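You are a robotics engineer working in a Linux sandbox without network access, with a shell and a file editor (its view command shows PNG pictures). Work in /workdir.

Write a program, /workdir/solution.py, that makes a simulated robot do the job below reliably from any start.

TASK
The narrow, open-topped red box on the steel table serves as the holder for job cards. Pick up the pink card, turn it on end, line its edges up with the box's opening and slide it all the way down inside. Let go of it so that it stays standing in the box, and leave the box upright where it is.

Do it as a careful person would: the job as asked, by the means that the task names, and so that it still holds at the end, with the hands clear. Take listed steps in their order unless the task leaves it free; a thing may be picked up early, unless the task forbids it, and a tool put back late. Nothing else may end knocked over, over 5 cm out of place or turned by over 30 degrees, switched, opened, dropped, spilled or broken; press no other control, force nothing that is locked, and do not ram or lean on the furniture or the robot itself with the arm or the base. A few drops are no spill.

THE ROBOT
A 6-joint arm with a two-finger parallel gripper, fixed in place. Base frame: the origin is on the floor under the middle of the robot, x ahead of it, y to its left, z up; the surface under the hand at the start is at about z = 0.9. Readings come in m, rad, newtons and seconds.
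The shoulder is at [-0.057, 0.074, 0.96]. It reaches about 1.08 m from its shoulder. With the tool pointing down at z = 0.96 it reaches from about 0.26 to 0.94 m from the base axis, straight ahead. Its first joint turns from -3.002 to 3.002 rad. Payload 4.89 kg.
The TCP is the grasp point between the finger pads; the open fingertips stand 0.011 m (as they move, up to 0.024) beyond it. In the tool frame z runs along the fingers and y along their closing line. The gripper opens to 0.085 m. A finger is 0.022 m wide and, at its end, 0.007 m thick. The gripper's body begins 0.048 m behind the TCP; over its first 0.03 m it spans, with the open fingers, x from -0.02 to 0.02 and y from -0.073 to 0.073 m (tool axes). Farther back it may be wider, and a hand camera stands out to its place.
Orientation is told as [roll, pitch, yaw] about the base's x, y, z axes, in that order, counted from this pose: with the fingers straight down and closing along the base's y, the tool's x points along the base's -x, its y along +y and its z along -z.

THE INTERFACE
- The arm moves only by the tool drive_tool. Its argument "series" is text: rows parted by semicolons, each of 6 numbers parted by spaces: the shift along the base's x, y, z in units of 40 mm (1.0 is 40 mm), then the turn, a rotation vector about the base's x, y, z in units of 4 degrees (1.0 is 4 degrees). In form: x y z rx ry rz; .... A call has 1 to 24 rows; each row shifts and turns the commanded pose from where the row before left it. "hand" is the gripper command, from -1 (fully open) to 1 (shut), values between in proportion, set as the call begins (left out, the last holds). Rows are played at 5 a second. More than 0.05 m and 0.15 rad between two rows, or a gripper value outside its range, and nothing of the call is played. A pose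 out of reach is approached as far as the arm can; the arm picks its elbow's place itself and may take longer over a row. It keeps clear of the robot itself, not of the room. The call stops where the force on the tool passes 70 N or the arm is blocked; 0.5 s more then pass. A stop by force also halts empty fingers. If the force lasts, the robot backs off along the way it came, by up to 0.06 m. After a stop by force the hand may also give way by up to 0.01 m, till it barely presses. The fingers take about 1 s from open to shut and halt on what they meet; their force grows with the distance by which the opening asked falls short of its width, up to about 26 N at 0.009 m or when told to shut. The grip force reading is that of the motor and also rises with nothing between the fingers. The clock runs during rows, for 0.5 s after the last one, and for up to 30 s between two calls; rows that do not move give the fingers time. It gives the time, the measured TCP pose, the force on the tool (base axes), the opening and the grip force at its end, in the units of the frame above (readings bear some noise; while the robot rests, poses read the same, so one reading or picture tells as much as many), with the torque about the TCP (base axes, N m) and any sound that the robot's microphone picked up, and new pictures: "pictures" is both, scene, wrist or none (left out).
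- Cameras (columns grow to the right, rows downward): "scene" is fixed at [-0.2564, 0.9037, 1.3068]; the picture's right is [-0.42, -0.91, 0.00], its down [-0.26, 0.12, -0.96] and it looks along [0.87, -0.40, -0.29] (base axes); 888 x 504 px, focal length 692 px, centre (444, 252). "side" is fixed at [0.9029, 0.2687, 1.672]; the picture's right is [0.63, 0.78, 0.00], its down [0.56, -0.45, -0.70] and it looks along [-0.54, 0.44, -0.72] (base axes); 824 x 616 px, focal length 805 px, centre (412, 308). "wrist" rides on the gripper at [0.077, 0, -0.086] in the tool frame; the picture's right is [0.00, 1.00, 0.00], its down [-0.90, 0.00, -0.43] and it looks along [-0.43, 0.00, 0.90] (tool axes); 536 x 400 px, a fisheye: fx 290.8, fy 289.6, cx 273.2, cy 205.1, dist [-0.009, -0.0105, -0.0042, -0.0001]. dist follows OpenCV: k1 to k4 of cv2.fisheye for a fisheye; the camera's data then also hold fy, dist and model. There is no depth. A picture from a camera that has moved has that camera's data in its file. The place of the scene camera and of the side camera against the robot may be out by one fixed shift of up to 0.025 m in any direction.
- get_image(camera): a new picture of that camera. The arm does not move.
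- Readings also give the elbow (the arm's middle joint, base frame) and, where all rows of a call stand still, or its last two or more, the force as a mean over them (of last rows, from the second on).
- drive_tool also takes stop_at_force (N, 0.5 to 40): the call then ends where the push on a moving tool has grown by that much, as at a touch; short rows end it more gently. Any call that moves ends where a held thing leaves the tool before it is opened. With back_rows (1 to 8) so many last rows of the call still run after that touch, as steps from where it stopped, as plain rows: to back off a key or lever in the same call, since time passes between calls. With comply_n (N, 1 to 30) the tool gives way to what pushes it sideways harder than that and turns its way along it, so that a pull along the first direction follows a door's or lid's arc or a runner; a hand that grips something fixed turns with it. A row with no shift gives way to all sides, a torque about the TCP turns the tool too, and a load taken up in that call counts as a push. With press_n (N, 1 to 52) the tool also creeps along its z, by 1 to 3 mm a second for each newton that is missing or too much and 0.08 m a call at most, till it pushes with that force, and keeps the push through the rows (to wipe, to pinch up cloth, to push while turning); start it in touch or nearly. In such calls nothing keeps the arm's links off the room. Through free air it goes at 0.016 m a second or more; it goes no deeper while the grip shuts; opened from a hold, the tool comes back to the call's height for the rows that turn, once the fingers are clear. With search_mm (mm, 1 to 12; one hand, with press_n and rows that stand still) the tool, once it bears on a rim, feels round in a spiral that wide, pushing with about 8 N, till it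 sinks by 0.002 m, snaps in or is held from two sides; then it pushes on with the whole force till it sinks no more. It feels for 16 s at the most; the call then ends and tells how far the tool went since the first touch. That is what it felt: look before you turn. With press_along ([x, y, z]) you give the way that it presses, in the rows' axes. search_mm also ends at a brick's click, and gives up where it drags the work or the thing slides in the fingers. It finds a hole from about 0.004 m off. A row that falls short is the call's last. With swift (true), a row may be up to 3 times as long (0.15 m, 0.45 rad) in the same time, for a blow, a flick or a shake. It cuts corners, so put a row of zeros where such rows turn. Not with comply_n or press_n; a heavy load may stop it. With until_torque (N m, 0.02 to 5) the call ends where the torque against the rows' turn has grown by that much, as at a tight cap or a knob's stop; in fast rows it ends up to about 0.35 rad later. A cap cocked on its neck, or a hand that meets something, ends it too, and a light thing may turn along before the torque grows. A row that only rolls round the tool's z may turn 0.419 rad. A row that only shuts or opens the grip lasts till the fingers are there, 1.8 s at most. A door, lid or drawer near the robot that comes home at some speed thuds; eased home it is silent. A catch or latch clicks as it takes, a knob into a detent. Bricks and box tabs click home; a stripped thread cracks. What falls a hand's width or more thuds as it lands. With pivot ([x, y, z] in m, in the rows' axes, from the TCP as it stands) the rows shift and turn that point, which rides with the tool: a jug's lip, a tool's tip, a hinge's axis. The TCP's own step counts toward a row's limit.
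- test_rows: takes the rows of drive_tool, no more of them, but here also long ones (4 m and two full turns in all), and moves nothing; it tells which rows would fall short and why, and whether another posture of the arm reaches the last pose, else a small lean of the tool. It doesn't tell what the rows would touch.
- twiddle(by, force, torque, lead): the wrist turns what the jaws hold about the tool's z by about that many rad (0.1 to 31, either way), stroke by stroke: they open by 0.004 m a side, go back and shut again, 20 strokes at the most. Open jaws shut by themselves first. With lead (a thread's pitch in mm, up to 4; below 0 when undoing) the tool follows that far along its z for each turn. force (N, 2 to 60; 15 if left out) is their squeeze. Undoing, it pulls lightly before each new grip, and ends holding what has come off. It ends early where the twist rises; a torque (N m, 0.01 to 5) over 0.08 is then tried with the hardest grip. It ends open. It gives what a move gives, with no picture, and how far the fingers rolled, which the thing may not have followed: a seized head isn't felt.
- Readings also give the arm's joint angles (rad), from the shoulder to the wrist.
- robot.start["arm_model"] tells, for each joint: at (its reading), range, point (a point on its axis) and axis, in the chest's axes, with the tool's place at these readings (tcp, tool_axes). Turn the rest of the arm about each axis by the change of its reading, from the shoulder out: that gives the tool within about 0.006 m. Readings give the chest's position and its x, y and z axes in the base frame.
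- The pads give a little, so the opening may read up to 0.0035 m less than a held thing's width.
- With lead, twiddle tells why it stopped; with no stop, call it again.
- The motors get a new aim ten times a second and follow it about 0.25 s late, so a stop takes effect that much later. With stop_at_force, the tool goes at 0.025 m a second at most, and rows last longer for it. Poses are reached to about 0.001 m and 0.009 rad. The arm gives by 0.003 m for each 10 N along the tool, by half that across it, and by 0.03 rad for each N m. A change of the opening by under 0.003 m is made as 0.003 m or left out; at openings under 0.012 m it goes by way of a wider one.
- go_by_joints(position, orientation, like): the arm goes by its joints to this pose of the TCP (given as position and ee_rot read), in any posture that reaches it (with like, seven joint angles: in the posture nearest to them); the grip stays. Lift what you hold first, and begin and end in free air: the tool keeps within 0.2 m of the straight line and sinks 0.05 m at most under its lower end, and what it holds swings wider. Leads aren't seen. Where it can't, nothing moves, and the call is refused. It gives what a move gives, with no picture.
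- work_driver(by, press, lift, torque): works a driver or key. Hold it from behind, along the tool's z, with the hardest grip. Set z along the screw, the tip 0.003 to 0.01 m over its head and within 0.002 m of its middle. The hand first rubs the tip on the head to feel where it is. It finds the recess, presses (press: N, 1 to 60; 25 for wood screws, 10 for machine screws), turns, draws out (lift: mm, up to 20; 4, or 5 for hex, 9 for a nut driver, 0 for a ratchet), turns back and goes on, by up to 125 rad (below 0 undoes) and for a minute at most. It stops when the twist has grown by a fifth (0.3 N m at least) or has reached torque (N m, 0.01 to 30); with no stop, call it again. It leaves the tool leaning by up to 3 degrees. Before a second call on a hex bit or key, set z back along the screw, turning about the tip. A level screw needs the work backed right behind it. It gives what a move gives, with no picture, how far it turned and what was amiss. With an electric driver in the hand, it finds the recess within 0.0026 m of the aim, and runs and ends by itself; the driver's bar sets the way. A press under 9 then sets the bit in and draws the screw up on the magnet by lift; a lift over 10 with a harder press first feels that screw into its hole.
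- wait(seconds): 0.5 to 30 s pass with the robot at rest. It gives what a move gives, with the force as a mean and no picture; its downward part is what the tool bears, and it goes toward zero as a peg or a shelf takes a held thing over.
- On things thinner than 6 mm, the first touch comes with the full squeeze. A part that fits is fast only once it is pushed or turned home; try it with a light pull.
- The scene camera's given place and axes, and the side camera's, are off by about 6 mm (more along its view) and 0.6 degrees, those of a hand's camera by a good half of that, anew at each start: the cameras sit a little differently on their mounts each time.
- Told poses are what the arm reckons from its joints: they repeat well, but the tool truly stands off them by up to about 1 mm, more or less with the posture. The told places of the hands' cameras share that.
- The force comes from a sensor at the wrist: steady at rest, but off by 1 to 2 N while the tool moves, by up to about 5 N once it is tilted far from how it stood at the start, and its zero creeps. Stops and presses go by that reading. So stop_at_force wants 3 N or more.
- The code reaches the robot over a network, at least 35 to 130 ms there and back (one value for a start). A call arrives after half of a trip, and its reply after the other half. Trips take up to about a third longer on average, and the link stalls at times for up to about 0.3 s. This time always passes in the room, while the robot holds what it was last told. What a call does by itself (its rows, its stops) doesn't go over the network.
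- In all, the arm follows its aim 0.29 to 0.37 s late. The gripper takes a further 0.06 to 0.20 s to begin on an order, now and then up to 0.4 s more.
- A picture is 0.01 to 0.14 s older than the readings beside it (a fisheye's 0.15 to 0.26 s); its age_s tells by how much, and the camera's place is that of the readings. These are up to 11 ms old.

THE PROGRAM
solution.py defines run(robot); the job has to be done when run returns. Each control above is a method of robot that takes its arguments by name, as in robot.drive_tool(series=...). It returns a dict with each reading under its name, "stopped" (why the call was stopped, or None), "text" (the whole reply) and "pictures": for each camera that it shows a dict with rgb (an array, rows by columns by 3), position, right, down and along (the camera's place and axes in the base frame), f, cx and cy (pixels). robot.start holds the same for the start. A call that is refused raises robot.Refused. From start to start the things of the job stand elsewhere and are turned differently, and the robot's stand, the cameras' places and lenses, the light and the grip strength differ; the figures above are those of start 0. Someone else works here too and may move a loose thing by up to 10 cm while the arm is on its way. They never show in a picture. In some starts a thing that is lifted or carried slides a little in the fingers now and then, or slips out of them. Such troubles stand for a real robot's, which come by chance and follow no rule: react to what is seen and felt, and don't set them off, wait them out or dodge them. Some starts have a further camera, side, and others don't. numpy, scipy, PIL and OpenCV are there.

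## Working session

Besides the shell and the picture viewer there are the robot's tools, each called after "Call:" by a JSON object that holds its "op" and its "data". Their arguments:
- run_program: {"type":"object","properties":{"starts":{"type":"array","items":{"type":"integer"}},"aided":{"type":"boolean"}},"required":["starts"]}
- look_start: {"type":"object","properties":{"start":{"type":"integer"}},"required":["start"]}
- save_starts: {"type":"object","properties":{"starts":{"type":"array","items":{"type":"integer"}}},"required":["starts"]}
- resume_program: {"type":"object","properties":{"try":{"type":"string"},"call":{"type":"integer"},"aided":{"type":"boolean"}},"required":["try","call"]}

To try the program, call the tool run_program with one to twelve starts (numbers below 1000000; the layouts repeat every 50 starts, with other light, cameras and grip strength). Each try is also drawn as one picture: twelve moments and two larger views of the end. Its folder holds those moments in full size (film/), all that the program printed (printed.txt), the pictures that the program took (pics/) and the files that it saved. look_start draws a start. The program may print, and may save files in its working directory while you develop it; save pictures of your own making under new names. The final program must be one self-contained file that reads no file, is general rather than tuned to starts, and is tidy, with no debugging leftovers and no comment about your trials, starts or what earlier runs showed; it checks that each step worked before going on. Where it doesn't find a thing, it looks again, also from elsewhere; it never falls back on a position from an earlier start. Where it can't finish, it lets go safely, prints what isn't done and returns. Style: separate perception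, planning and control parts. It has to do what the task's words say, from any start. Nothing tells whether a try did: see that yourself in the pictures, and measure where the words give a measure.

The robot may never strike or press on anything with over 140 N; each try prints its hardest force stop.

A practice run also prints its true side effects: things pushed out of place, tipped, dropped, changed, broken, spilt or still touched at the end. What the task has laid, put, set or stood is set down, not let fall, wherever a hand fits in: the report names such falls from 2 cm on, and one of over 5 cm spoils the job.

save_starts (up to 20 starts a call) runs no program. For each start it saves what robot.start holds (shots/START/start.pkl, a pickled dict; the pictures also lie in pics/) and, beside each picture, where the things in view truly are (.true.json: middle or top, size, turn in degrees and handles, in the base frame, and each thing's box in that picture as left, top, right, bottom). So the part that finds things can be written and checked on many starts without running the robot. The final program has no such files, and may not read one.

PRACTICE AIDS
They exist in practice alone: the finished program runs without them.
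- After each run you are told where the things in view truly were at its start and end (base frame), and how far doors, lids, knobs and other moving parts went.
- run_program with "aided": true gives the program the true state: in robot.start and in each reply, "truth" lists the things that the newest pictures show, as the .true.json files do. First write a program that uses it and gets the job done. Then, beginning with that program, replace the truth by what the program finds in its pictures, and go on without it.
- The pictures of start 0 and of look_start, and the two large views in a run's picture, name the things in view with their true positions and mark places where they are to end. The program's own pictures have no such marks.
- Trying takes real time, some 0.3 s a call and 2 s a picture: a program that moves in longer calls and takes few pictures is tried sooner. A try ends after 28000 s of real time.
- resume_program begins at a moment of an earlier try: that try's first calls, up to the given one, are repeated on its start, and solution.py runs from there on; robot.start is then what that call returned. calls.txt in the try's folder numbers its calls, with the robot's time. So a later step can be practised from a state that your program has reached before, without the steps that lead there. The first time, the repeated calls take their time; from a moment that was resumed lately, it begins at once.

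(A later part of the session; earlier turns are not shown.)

```bash
cd /workdir; wc -l src/*; cat src/c_planning.py
```

```text
  109 src/a_geometry.py
  109 src/b2_perception.py
  316 src/b_perception.py
  538 src/c_planning.py
  389 src/d_control.py
 1461 total
# ======================================================================================
# Planning
# ======================================================================================

SLIDE_OPENING = 0.048
APPROACH_OPENING = 0.018    # narrow, so that a finger can't pass under the table's top
RELEASE_OPENING = 0.045
PRESS_OFFSET = 0.02         # the fingertips press this far in from the card's middle
MIDDLE_INSIDE = 0.016       # the overhanging card's middle stays this far on the table
GRIP_DEPTH = 0.0125         # the TCP lies this far from the card's end
GRIP_LIFT = 0.0015          # the jaws meet this far above the lying card's middle
HOVER = 0.06                # the fingertips wait this far over the card
TRAVEL_MARGIN = 0.035
JOINT_WEIGHTS = np.array([1.5, 1.5, 1.2, 1.0, 1.0, 0.5])
LOW_THINGS = 0.03           # the arm's links keep this much more above the table


class Arm:
    """Kinematics of the six joints, with the elbow up and the wrist unflipped."""

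    def __init__(self, start):
        model = start["arm_model"]
        moving = [k for k, axis in enumerate(model["axis"]) if np.any(axis)]
        point, axis = np.array(model["point"])[moving], np.array(model["axis"])[moving]
        self.moving = moving
        self.limits = np.array(model["range"])[moving]
        self.base = np.array(start["chest position"]) + point[0]
        self.upper = np.linalg.norm(np.cross(point[2] - point[1], axis[1]))
        self.fore = np.linalg.norm(np.cross(point[3] - point[2], axis[1]))
        self.upper_aside, self.fore_aside, self.wrist_aside = (point[[1, 2, 4]] - point[0]) @ axis[1]
        self.wrist = (point[4] - point[5]) @ axis[4]
        self.hand = (np.array(model["tcp"]) - point[4]) @ axis[5]

    def forward(self, joints):
        """For rows of joint angles: TCP places, tool axes, and links as (from, to, radius)."""
        q = np.atleast_2d(joints).T[..., None]
        ahead = np.cos(q[0]) * [1, 0, 0] + np.sin(q[0]) * [0, 1, 0]
        left = np.cross(UP, ahead)
        elbow = self.base + self.upper * (np.sin(q[1]) * ahead + np.cos(q[1]) * UP)
        cuff = elbow + self.fore * (np.sin(q[1] + q[2]) * ahead + np.cos(q[1] + q[2]) * UP)
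        pitch = q[1] + q[2] - q[3]
        link = np.cos(pitch) * ahead - np.sin(pitch) * UP
        knee = cuff + self.wrist_aside * left
        z = np.cos(q[4]) * left + np.sin(q[4]) * np.cross(left, link)
        x = -np.cos(q[5]) * link - np.sin(q[5]) * np.cross(z, link)
        base = np.broadcast_to(self.base, ahead.shape)
        links = [(base - 0.2 * UP, base + 0.02 * UP, 0.08),
                 (base, base + (self.upper_aside + 0.02) * left, 0.065),
                 (base + self.upper_aside * left, elbow + self.upper_aside * left, 0.06),
                 (elbow + self.fore_aside * left, cuff + self.fore_aside * left, 0.045),
                 (cuff - 0.02 * left, cuff + 0.03 * left, 0.045),
                 (knee - 0.03 * link, knee + self.wrist * link, 0.05)]
        return knee + self.wrist * link + self.hand * z, np.stack([x, np.cross(z, x), z], -1), links

    def pose(self, joints):
        places, axes, _ = self.forward(joints)
        return Pose(places[0], axes[0])

    def solve(self, pose):
        """Joint angles for a pose, away from the joints' ends and the singularities, or None."""
        x, _, z = pose.R.T
        wrist = pose.p - self.hand * z - self.base
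        radius = np.hypot(*wrist[:2])
        if radius < 2 * self.wrist_aside:
            return None
        q0 = np.arctan2(wrist[1], wrist[0]) - np.arcsin(self.wrist_aside / radius)
        ahead, left, _ = turn(UP, q0).T
        q4 = np.arccos(np.clip(z @ left, -1, 1))
        pitch = np.arctan2(-z @ ahead, -z[2])
        link = np.cos(pitch) * ahead - np.sin(pitch) * UP
        q5 = np.arctan2(np.cross(x, link) @ z, -link @ x)
        cuff = wrist - self.wrist * link
        out, up = cuff @ ahead, cuff[2]
        bend = (out ** 2 + up ** 2 - self.upper ** 2 - self.fore ** 2) / (2 * self.upper * self.fore)
        q2 = np.arccos(np.clip(bend, -1, 1))
        q1 = np.arctan2(out, up) - np.arctan2(self.fore * np.sin(q2), self.upper + self.fore * bend)
        q3 = wrap(q1 + q2 - pitch - self.limits[3].mean()) + self.limits[3].mean()
        joints = np.array([q0, q1, q2, q3, q4, q5])
        return joints if self.leeway(joints) > 0 else None

    def leeway(self, joints):
        """How far joint angles lie from the joints' ends, the singularities and a folded arm."""
        q0, q1, q2, q3, q4, _ = joints.T
        ends = (np.ptp(self.limits, axis=1) / 2 - np.abs(joints - self.limits.mean(1))).min(-1)
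        backmost = np.interp(q0, [0.2, 0.4], [-0.5, -0.23])
        folded = np.interp(q3, [-0.2, 0.0, 0.15, 0.38, 0.53, 0.63], [1.7, 1.9, 2.2, 2.55, 2.7, 2.76])
        return np.minimum.reduce([ends - 0.08, q1 - backmost, q2 - 0.22, q4 - 0.3, folded - q4])

    def solve_path(self, poses):
        """Joint angles for poses that the arm can follow without a jump, or None."""
        path = []
        for pose in poses:
            joints = self.solve(pose)
            if joints is None or (path and np.abs(joints - path[-1]).max() > 2.0):
                return None
            path.append(joints)


def hand_spheres(opening):
    """The hand, its camera and the last link as rows of (x, y, z, radius) in the tool frame."""
    tip = fingertip_reach(opening)
    finger = [(x, opening / 2 + 0.004, tip - 0.005, 0.005) for x in (-0.007, 0.007)]
    finger += [(0, opening / 2 + 0.006, tip - 0.02, 0.012),
               (0, opening / 2 + 0.012, tip - 0.045, 0.02),
               (0, 0.03 + 0.3 * opening, -0.052, 0.02)]
    body = [(0, 0, -0.085, 0.04), (0, 0, -0.12, 0.042), (0, 0, -0.16, 0.045), (0, 0, -0.2, 0.045),
            (0, 0, -0.26, 0.05), (0.083, 0, -0.099, 0.023), (0.055, 0, -0.115, 0.015),
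            (-0.047, 0, -0.082, 0.022)]
    return np.vstack([finger, np.array(finger) * [1, -1, 1, 1], body])


def block_distance(points, pose, half):
    outside = np.abs(pose.to_local(points)) - half
    return np.linalg.norm(np.maximum(outside, 0), axis=-1) + np.minimum(outside.max(-1), 0)


def segment_distance(points, start, end):
    """Distances from points (n, k, 3) to the segments (n, 3)."""
    span, offset = (end - start)[:, None], points - start[:, None]
    share = np.clip((offset * span).sum(-1) / (span ** 2).sum(-1), 0, 1)
    return np.linalg.norm(offset - share[..., None] * span, axis=-1)


class Space(NamedTuple):
    """The arm among the known things. 'grip' is the held card's pose in the tool frame, 'card'
    that of the free card; what is None isn't there or isn't known yet."""
    arm: Arm
    opening: float
    edge: Pose = None
    box: Pose = None
    card: Pose = None
    grip: Pose = None

    def depth(self, points):
        """How far in over the table the points lie; without an edge, from the robot's front."""
        return (self.edge or Pose.flat(0.15, 0.0, 0.0)).to_local(points)[..., 0]

    def free_depth(self):
        """The table is taken as free of tall things only a little farther in than the job's own."""
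        return max([0.5] + [self.depth(thing.p) + 0.11 for thing in (self.box, self.card) if thing])

    def table_distance(self, points):
        above = points[..., 2] - TABLE_Z
        if self.edge is None:
            return above
        outside = -self.depth(points)
        corner = np.hypot(np.maximum(above, 0), np.maximum(outside, 0))
        return corner + np.minimum(np.maximum(above, outside), 0)

    def rooms(self, joints, table=True):
        """For rows of joint angles: the room to the things around, and to the robot itself."""
        places, axes, links = self.arm.forward(joints)
        spheres = hand_spheres(self.opening)
        if self.grip is not None:
            face = lattice(np.linspace(-1, 1, 5), [-1, 0, 1], [0]) * CARD_HALF
            spheres = np.vstack([spheres, np.column_stack([self.grip.to_base(face),
                                                           np.full(len(face), 0.003)])])
        points = np.einsum("nij,kj->nki", axes, spheres[:, :3]) + places[:, None]
        radii = spheres[:, 3]
        own = np.min([(segment_distance(points, start, end) - radii).min(1) - radius
                      for start, end, radius in links[:-1]], 0)
        stand = block_distance(points, Pose(self.arm.base - 0.6 * UP, np.eye(3)), [0.2, 0.2, 0.45])
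        for start, end, radius in links[3:]:
            shares = np.linspace(0, 1, 5)[:, None]
            points = np.hstack([points, start[:, None] + shares * (end - start)[:, None]])
            radii = np.append(radii, np.full(5, radius))
        room = self.table_distance(points) if table else np.ones(points.shape[:2])
        room[:, len(spheres):] -= LOW_THINGS
        room = np.minimum(room, self.free_depth() + TRAVEL_MARGIN - self.depth(points))
        if self.box is not None:
            room = np.minimum(room, block_distance(points, self.box.shifted(BOX_HALF[2] * UP), BOX_HALF))
        if self.card is not None:
            room = np.minimum(room, block_distance(points, self.card, CARD_HALF))
        return (room - radii).min(1), np.minimum(own - 0.016, stand.min(1) - 0.05)

    def clearance(self, joints, table=True):
        """The room to the things around; -1 where the arm meets itself."""
        around, own = self.rooms(joints, table)
        return np.where(own > 0, around, -1.0)

    def follow(self, poses, margin, table=True):
        """Joint angles for the poses if all are in reach and clear by the margin, else None."""
        path = self.arm.solve_path(poses)
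        return path if path is not None and self.clearance(path, table).min() >= margin else None


def joint_distance(a, b):
    return np.linalg.norm((a - b) * JOINT_WEIGHTS, axis=-1)


def subdivide(waypoints, step=0.1):
    pieces = [np.linspace(a, b, int(np.abs(b - a).sum() / step) + 2)[1:]
              for a, b in zip(waypoints, waypoints[1:])]
    return np.vstack(pieces)


def exposure(space, joints):
    """For rows of joint angles, a cost for holding the card high, or near or off the table's edge."""
    if space.grip is None:
        return np.zeros(len(joints))
    places, axes, _ = space.arm.forward(joints)
    middles = places + axes @ space.grip.p
    return 30 * np.maximum(0.15 - space.depth(middles), 0) + 8 * (middles[:, 2] - TABLE_Z)


def plan_route(space, start, goal):
    """A clear joint path from start to goal, or None. The straight one is bent like an elastic
    band until it keeps its margin, which may be smaller near a tight start or goal."""
    arm, count = space.arm, 20
    ends = np.array([start, goal])
    end_places, end_rooms = arm.forward(ends)[0], space.rooms(ends)[0]

    def lack(joints):
        around, own = space.rooms(joints)
        away = np.linalg.norm(arm.forward(joints)[0][:, None] - end_places, axis=-1)
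        needed = np.minimum((end_rooms - 0.004 + 0.2 * away).min(1), TRAVEL_MARGIN)
        return np.column_stack([needed - around, -own - 0.002, -0.1 * arm.leeway(joints) - 0.002])

    def band_cost(flat, stiffness):
        inner = flat.reshape(count, 6)
        probes = (inner + 1e-4 * np.eye(7, 6, -1)[:, None]).reshape(-1, 6)
        local = (stiffness * (np.maximum(lack(probes) + 0.004, 0) ** 2).sum(1)
                 + 2 * exposure(space, probes)).reshape(7, count) / count
        steps = np.diff([start, *inner, goal], axis=0) * JOINT_WEIGHTS
        tension = count / max(joint_distance(start, goal), 0.3)
        slope = (local[1:] - local[0]).T / 1e-4 - 2 * tension * np.diff(steps, axis=0) * JOINT_WEIGHTS
        return local[0].sum() + tension * (steps ** 2).sum(), slope.ravel()

    straight = subdivide(ends)
    if space.grip is None and lack(straight).max() <= 0:
        return straight
    share = np.linspace(0, 1, count + 2)[1:-1, None]
    unfold = np.pi / 2 - ends[:, 4].mean()
    for bow in (np.zeros(6), [0, -0.3, 0, 0, 0.7 * unfold, 0], [0, -0.6, 0.2, 0, 0, 0]):
        flat = (start + share * (goal - start) + np.sin(np.pi * share) * bow).ravel()
        for stiffness in (2e4, 4e5):
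            flat = optimize.minimize(band_cost, flat, (stiffness,), "L-BFGS-B", jac=True,
                                     options={"maxfun": 70}).x
        path = subdivide([start, *flat.reshape(count, 6), goal])
        if lack(path).max() <= 0:
            return path
    return None


def plan_look(space, mount, lines, target, distance, stops, facing=None, lift=0.0):
    """Joint angles that aim the wrist camera at the target along one of the sight lines, the first
    preferred, and lie close to the arm's stops before and after. The target shows an angle 'lift'
    above the picture's middle; the picture's top may be asked to face a direction."""
    options, to_tool = [], mount.inverse()
    rolls = [turn(UP, roll) @ turn([1, 0, 0], np.pi - lift) for roll in np.arange(24) * np.pi / 12]
    for rank, line in enumerate(lines):
        lean = Rotation.align_vectors([line], [-UP])[0].as_matrix()
        for axes in lean @ rolls:
            joints = space.arm.solve(Pose(target - distance * line, axes) @ to_tool)
            if joints is not None:
                askew = 0.0 if facing is None else 1.0 + axes[:, 1] @ facing
                options.append((joint_distance(joints, np.array(stops)).sum() + strain(joints)
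                                + 2 * rank / len(lines) + 8 * askew, *joints))
    if not options:
        return []
    costs, joints = np.array(options)[:, 0], np.array(options)[:, 1:]
    joints = joints[np.argsort(costs + exposure(space, joints))]
    return joints[space.clearance(joints) >= TRAVEL_MARGIN]


def sight_lines(*tilts):
    """Directions that lean from straight down by each of the tilts, all the way round."""
    return [turn(UP, azimuth) @ [np.sin(tilt), 0.0, -np.cos(tilt)] for tilt in tilts
            for azimuth in (np.arange(0, 2 * np.pi, np.pi / 6) if tilt else [0.0])]


def strain(joints):
    """A cost that grows as the elbow straightens or the wrist nears a singularity."""
    joints = np.atleast_2d(joints)
    return (4 * np.maximum(0.7 - joints[:, 2], 0)
            + 4 * np.maximum(np.abs(joints[:, 4] - np.pi / 2) - 0.9, 0)).max()


def grip_for(slant):
    """The card's pose in the tool frame when its end is gripped with the fingers slanting across
    it. Its x points to the free end; with that end down, the hand's camera is below the hand."""
    along = np.array([np.sin(slant), 0.0, np.cos(slant)])
    across = np.array([np.cos(slant), 0.0, -np.sin(slant)])
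    return Pose((CARD_HALF[0] - GRIP_DEPTH) * along - 0.008 * across,
                np.column_stack([along, across, np.cross(along, across)]))


class Insertion(NamedTuple):
    cost: float
    poses: list         # tool poses from over the opening down to the box's floor
    retreat: list
    card: Pose          # where the card is at the last of the poses
    joints: np.ndarray


# Ways into the box: a cost, the card's lean at the rim and at the floor, and how far its lower end
# then stands from the middle towards the wall that it leans to. More lean gives more reach, but a
# card that leans by more than about 0.25 rad slides on until it spans the box.
LEANS = [(0.0, 0.07, 0.07, 0.016), (0.6, 0.3, 0.07, 0.016), (1.2, 0.35, 0.14, 0.014),
         (2.5, 0.45, 0.2, 0.011), (8.0, 0.55, 0.5, -0.018)]


def plan_insertions(space, box, grip):
    """For each end of the box that the hand can come from, the way in that leaves the card most
    upright and the arm most at ease."""
    options = []
    for side, (cost, first, last, aside), shift in itertools.product((1, -1), LEANS, (0, 0.01, -0.01)):
        stages = [(first, 0.0, RIM_HEIGHT + 0.03), (first, 0.0, RIM_HEIGHT),
                  ((first + 3 * last) / 4, aside / 2, RIM_HEIGHT / 2), (last, aside, FLOOR_HEIGHT)]
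        options.append((cost + 100 * abs(shift), side, shift, stages))
    options.sort(key=lambda option: option[0])
    holding = space._replace(box=box, card=None, grip=None, opening=0.0)
    opened = holding._replace(opening=RELEASE_OPENING)
    best, to_tool = {}, grip.inverse()
    for (cost, side, shift, stages), end in itertools.product(options, (0, np.pi)):
        if end in best and cost >= best[end].cost:
            continue
        cards = [card_in_box(box, end, side, lean, (shift, aside), height)
                 for lean, aside, height in stages]
        poses = [card @ to_tool for card in cards]
        joints = holding.follow(poses, 0.005)
        back = poses[-1].shifted(-0.05 * poses[-1].R[:, 2])
        retreat = [back, back.shifted(0.04 * UP - 0.03 * unit((back.p - space.arm.base) * [1, 1, 0]))]
        if joints is None or opened.follow([poses[-1], *retreat], 0.0) is None:
            continue
        wrist = poses[-1].p - space.arm.hand * poses[-1].R[:, 2]
        cost += strain(joints) + 5 * max(space.depth(wrist) - space.depth(box.p), 0.0)
        if end not in best or cost < best[end].cost:
            best[end] = Insertion(cost, poses, retreat, cards[-1], joints)
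    return list(best.values())


def insertion_cost(insertion, start):
    return insertion.cost + 0.6 * joint_distance(start, insertion.joints[0])


class Pick(NamedTuple):
    cost: float
    card: Pose          # lying over the edge, its x pointing in over the table
    slant: float
    side: int


def gripped_pose(card, side, grip):
    """The tool pose that holds the lying card with this grip, coming from one side or the other."""
    face = Pose(card.p + GRIP_LIFT * UP, card.R @ np.diag([1.0, side, side]))
    return face @ grip.inverse()


def edge_waypoints(edge, tool):
    """From a gripping pose at the edge: the pose before it, the one above that, and the lift."""
    before = tool.shifted(-0.035 * tool.R[:, 2] - 0.025 * edge.R[:, 0])
    return before, before.shifted(0.07 * UP), tool.shifted(0.075 * UP)


def grasp_joints(space, card, side, grip):
    """The joint path that takes the overhanging card in this way; None if it can't be done."""
    tool = gripped_pose(card, side, grip)
    before, above, lifted = edge_waypoints(space.edge, tool)
    joints = space._replace(opening=APPROACH_OPENING, card=None, grip=None).follow(
        [above, before, tool, lifted], 0.006)
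    if joints is None or space._replace(card=None, grip=grip).clearance(joints, False).min() < 0.015:
        return None
    return joints


def plan_picks(space, card):
    """Places at the edge and grips that suit both the taking and the box, the best first."""
    edge, here = space.edge, space.edge.to_local(card.p)[1]
    picks = []
    for slant in np.radians([32, 42, 52, 62]):
        grip = grip_for(slant)
        insertions = plan_insertions(space, space.box, grip)
        for side, approach, shift in itertools.product(
                (1, -1), np.radians([30, 38, 42, 46]), np.arange(-0.9, 0.901, 0.03)):
            skew = slant - approach
            if not insertions or abs(skew) > 0.4:
                continue
            target = edge @ Pose.flat(MIDDLE_INSIDE, here + shift, side * skew, CARD_HALF[2])
            leeway = [target @ Pose.flat(0.0, 0.012 * k, 0.04 * k) for k in (0, -1, 1)]
            paths = list(itertools.takewhile(
                lambda path: path is not None, (grasp_joints(space, pose, side, grip) for pose in leeway)))
            if len(paths) == len(leeway):
                cost = (min(insertion_cost(insertion, paths[0][-1]) for insertion in insertions)
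                        + strain(paths[0]) + 2 * abs(shift) + 2 * abs(skew) + abs(slant - 0.7))
                picks.append(Pick(cost, target, slant, side))
    return sorted(picks, key=lambda pick: pick.cost)


class Slide(NamedTuple):
    cost: float
    hold: Pose          # the pressing tool in the card's frame
    cards: list         # the poses that the card is taken through


def pressing_pose(offset, yaw, tilt=0.0):
    """The tool, in the card's frame, with its fingertips on the card's face."""
    axes = turn(UP, yaw) @ turn([0, 1, 0], tilt) @ TOOL_DOWN
    tips = np.array([offset, 0.0, CARD_HALF[2] + 0.011 * abs(np.sin(tilt))])
    return Pose(tips - fingertip_reach(SLIDE_OPENING) * axes[:, 2], axes)


def sweep(poses, shift=0.02, angle=0.25):
    """The poses with more put in between, at most a shift and an angle apart."""
    dense = [poses[0]]
    for a, b in zip(poses, poses[1:]):
        count = int(max(np.linalg.norm(b.p - a.p) / shift, np.linalg.norm(a.turn_to(b)) / angle)) + 1
        dense += [a.towards(b, k / count) for k in range(1, count + 1)]
    return dense


def rate_way(space, table, cards):
    """A cost for sliding the card through these poses; infinite if it would meet the box."""
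    stops = np.column_stack([[card.p[:2] for card in cards], np.unwrap([card.yaw for card in cards])])
    lengths = np.linalg.norm(np.diff(stops, axis=0) * [1, 1, 0.08], axis=1)
    steps = np.vstack([np.linspace(a, b, int(length / 0.015) + 2)
                       for a, b, length in zip(stops, stops[1:], lengths)])
    face = lattice(np.linspace(-1, 1, 9), np.linspace(-1, 1, 6), [0]) * (CARD_HALF + 0.008)
    points = np.einsum("nij,kj->nki", Rotation.from_rotvec(np.outer(steps[:, 2], UP)).as_matrix(), face)
    points += np.column_stack([steps[:, :2], np.full(len(steps), TABLE_Z)])[:, None]
    room = block_distance(points * [1, 1, 0], space.box.shifted(-TABLE_Z * UP), BOX_HALF + [0, 0, 1]).min(1)
    if room.min() < min(0.012, room[0] - 0.002):
        return np.inf
    clutter = (table.clutter_at(points) * (space.depth(points) > 0.03)).mean(1)
    return 3 * lengths.sum() + 3 * clutter.sum()


def can_drag(space, cards, hold):
    """Whether the arm can keep this hold through the poses, with its fingertips over the table."""
    tools = [pose @ hold for pose in sweep(cards, 0.03)]
    tips = lattice([-0.011, 0.011], [-0.031, 0.031], [fingertip_reach(SLIDE_OPENING)])
    if min(space.depth(tool.to_base(tips)).min() for tool in tools) < 0.003:
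        return False
    bare = space._replace(opening=SLIDE_OPENING, grip=None)
    ends = [pose.shifted(HOVER * UP) for pose in (tools[0], tools[-1])]
    path = bare.arm.solve_path([ends[0], *tools, ends[1]])
    return path is not None and bare._replace(card=None).clearance(path, False).min() >= 0.008


def plan_slide(space, table, card, target):
    """A way to slide the card to the target, clear of the box and round other things, or None."""
    edge = space.edge
    holds = [pressing_pose(PRESS_OFFSET, quarter * np.pi / 2) for quarter in (0, 2, 1, 3)]
    holds = [hold for hold in holds if can_drag(space, [target], hold)]
    depth, along, _ = edge.to_local(card.p)
    goal_along, ways = edge.to_local(target.p)[1], []
    for start in (card, card @ Pose.flat(0, 0, np.pi)):
        usable = [hold for hold in holds if can_drag(space, [start], hold)]
        if not usable:
            continue
        if depth < 0.05 and start.R[:, 0] @ target.R[:, 0] > 0.95 and abs(goal_along - along) < 0.05:
            ways.append((0.0, [start, target], usable))
        for lane, aside, early in itertools.product(
                (0.06, 0.1, 0.16, 0.24), (0.0, 0.07, -0.07, 0.14, -0.14), (False, True)):
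            stops = [(max(depth, lane), along + aside, start),
                     (lane, along + aside, target if early else start), (lane, goal_along, target)]
            cards = [Pose(edge.to_base([d, s, CARD_HALF[2]]), like.R) for d, s, like in stops]
            ways.append((2 * lane + 0.1 * early, [start, *cards, target], usable))
    rated = [(cost + rate_way(space, table, cards), cards, usable) for cost, cards, usable in ways]
    for cost, cards, usable in sorted(rated, key=lambda entry: entry[0])[:25]:
        for hold in usable if np.isfinite(cost) else []:
            if can_drag(space, cards, hold):
                return Slide(cost, hold, cards)
    return None


def plan_fetch(space, table, card):
    """A short straight slide, with the hand leaning if need be, that brings an awkwardly lying card
    nearer to the middle of the arm's reach; or None."""
    goal = space.arm.base + 0.62 * unit((card.p - space.arm.base) * [1, 1, 0])
    goal = goal + max(0.15 - space.depth(goal), 0.0) * space.edge.R[:, 0]
    ways = []
    for length, bearing in itertools.product((0.07, 0.15), np.arange(16) * np.pi / 8):
        cards = [card, card.shifted(length * turn(UP, bearing)[:, 0])]
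        if space.depth(cards[1].p) > 0.07:
            ways.append((rate_way(space, table, cards) + 10 * np.linalg.norm((goal - cards[1].p)[:2]), cards))
    holds = [pressing_pose(0.0, yaw, tilt) for tilt in (0.0, 0.3, -0.3, 0.55, -0.55, 0.75, -0.75)
             for yaw in np.arange(12) * np.pi / 6]
    holds = [hold for hold in holds if can_drag(space, [card], hold)]
    for cost, cards in sorted(ways, key=lambda entry: entry[0])[:12]:
        for hold in holds if np.isfinite(cost) else []:
            if can_drag(space, cards, hold):
                return Slide(cost, hold, cards)
    return None


def plan_approach(space, table, card):
    """The pick and the slide to it that cost least together; without one, a fetch and no pick."""
    options = []
    for pick in plan_picks(space, card)[:40]:
        if len(options) == 10 or options and pick.cost > options[0][0].cost + 1.5:
            break
        slide = plan_slide(space, table, card, pick.card)
        if slide:
            options.append((pick, slide))
    if options:
        return min(options, key=lambda option: option[0].cost + option[1].cost)
    return None, plan_fetch(space, table, card)


def shows_card(view, arm, joints, grip):
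    """How squarely a fixed camera sees the held card's face: 0 if it is hidden or out of view."""
    places, axes, links = arm.forward(joints)
    tool = Pose(places[0], axes[0])
    card = tool @ grip
    corners = card.to_base(lattice([-1, 1], [-1, 1], [0]) * (CARD_HALF + 0.035))
    pixels, in_field = view.project(corners)
    if not (in_field.all() and (pixels > 0).all() and (pixels < view.rgb.shape[1::-1]).all()):
        return 0.0
    sight = np.linspace(card.p, view.pose.p, 40)[None]
    for start, end, radius in links:
        if segment_distance(sight, start, end).min() < radius + 0.05:
            return 0.0
    return abs(card.R[:, 2] @ unit(view.pose.p - card.p))


def plan_showing(space, view, start, goal):
    """Joint angles, on the way from start to goal, that show the held card to a fixed camera."""
    first, last = (space.arm.pose(joints) @ space.grip for joints in (start, goal))
    inward, options = space.edge.R[:, 0], []
    for share, depth, height, yaw in itertools.product(
            (0.2, 0.5, 0.8), (-0.08, 0.0, 0.08, 0.16), (0.12, 0.19), np.arange(0, 2 * np.pi, np.pi / 8)):
        place = first.p + share * (last.p - first.p) + depth * inward
        across = turn(UP, yaw)[:, 0]
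        card = Pose(np.array([*place[:2], TABLE_Z + height]),
                    np.column_stack([-UP, across, np.cross(across, UP)]))
        joints = space.arm.solve(card @ space.grip.inverse())
        if joints is None or space.edge.to_local(card.p)[0] < 0.1:
            continue
        facing = shows_card(view, space.arm, joints, space.grip)
        if facing > 0.6:
            options.append((joint_distance(joints, start) + joint_distance(joints, goal)
                            + strain(joints) - 2 * facing, joints))
    options = np.array([joints for _, joints in sorted(options, key=lambda entry: entry[0])])
    return options[space.clearance(options) >= TRAVEL_MARGIN] if len(options) else []
```

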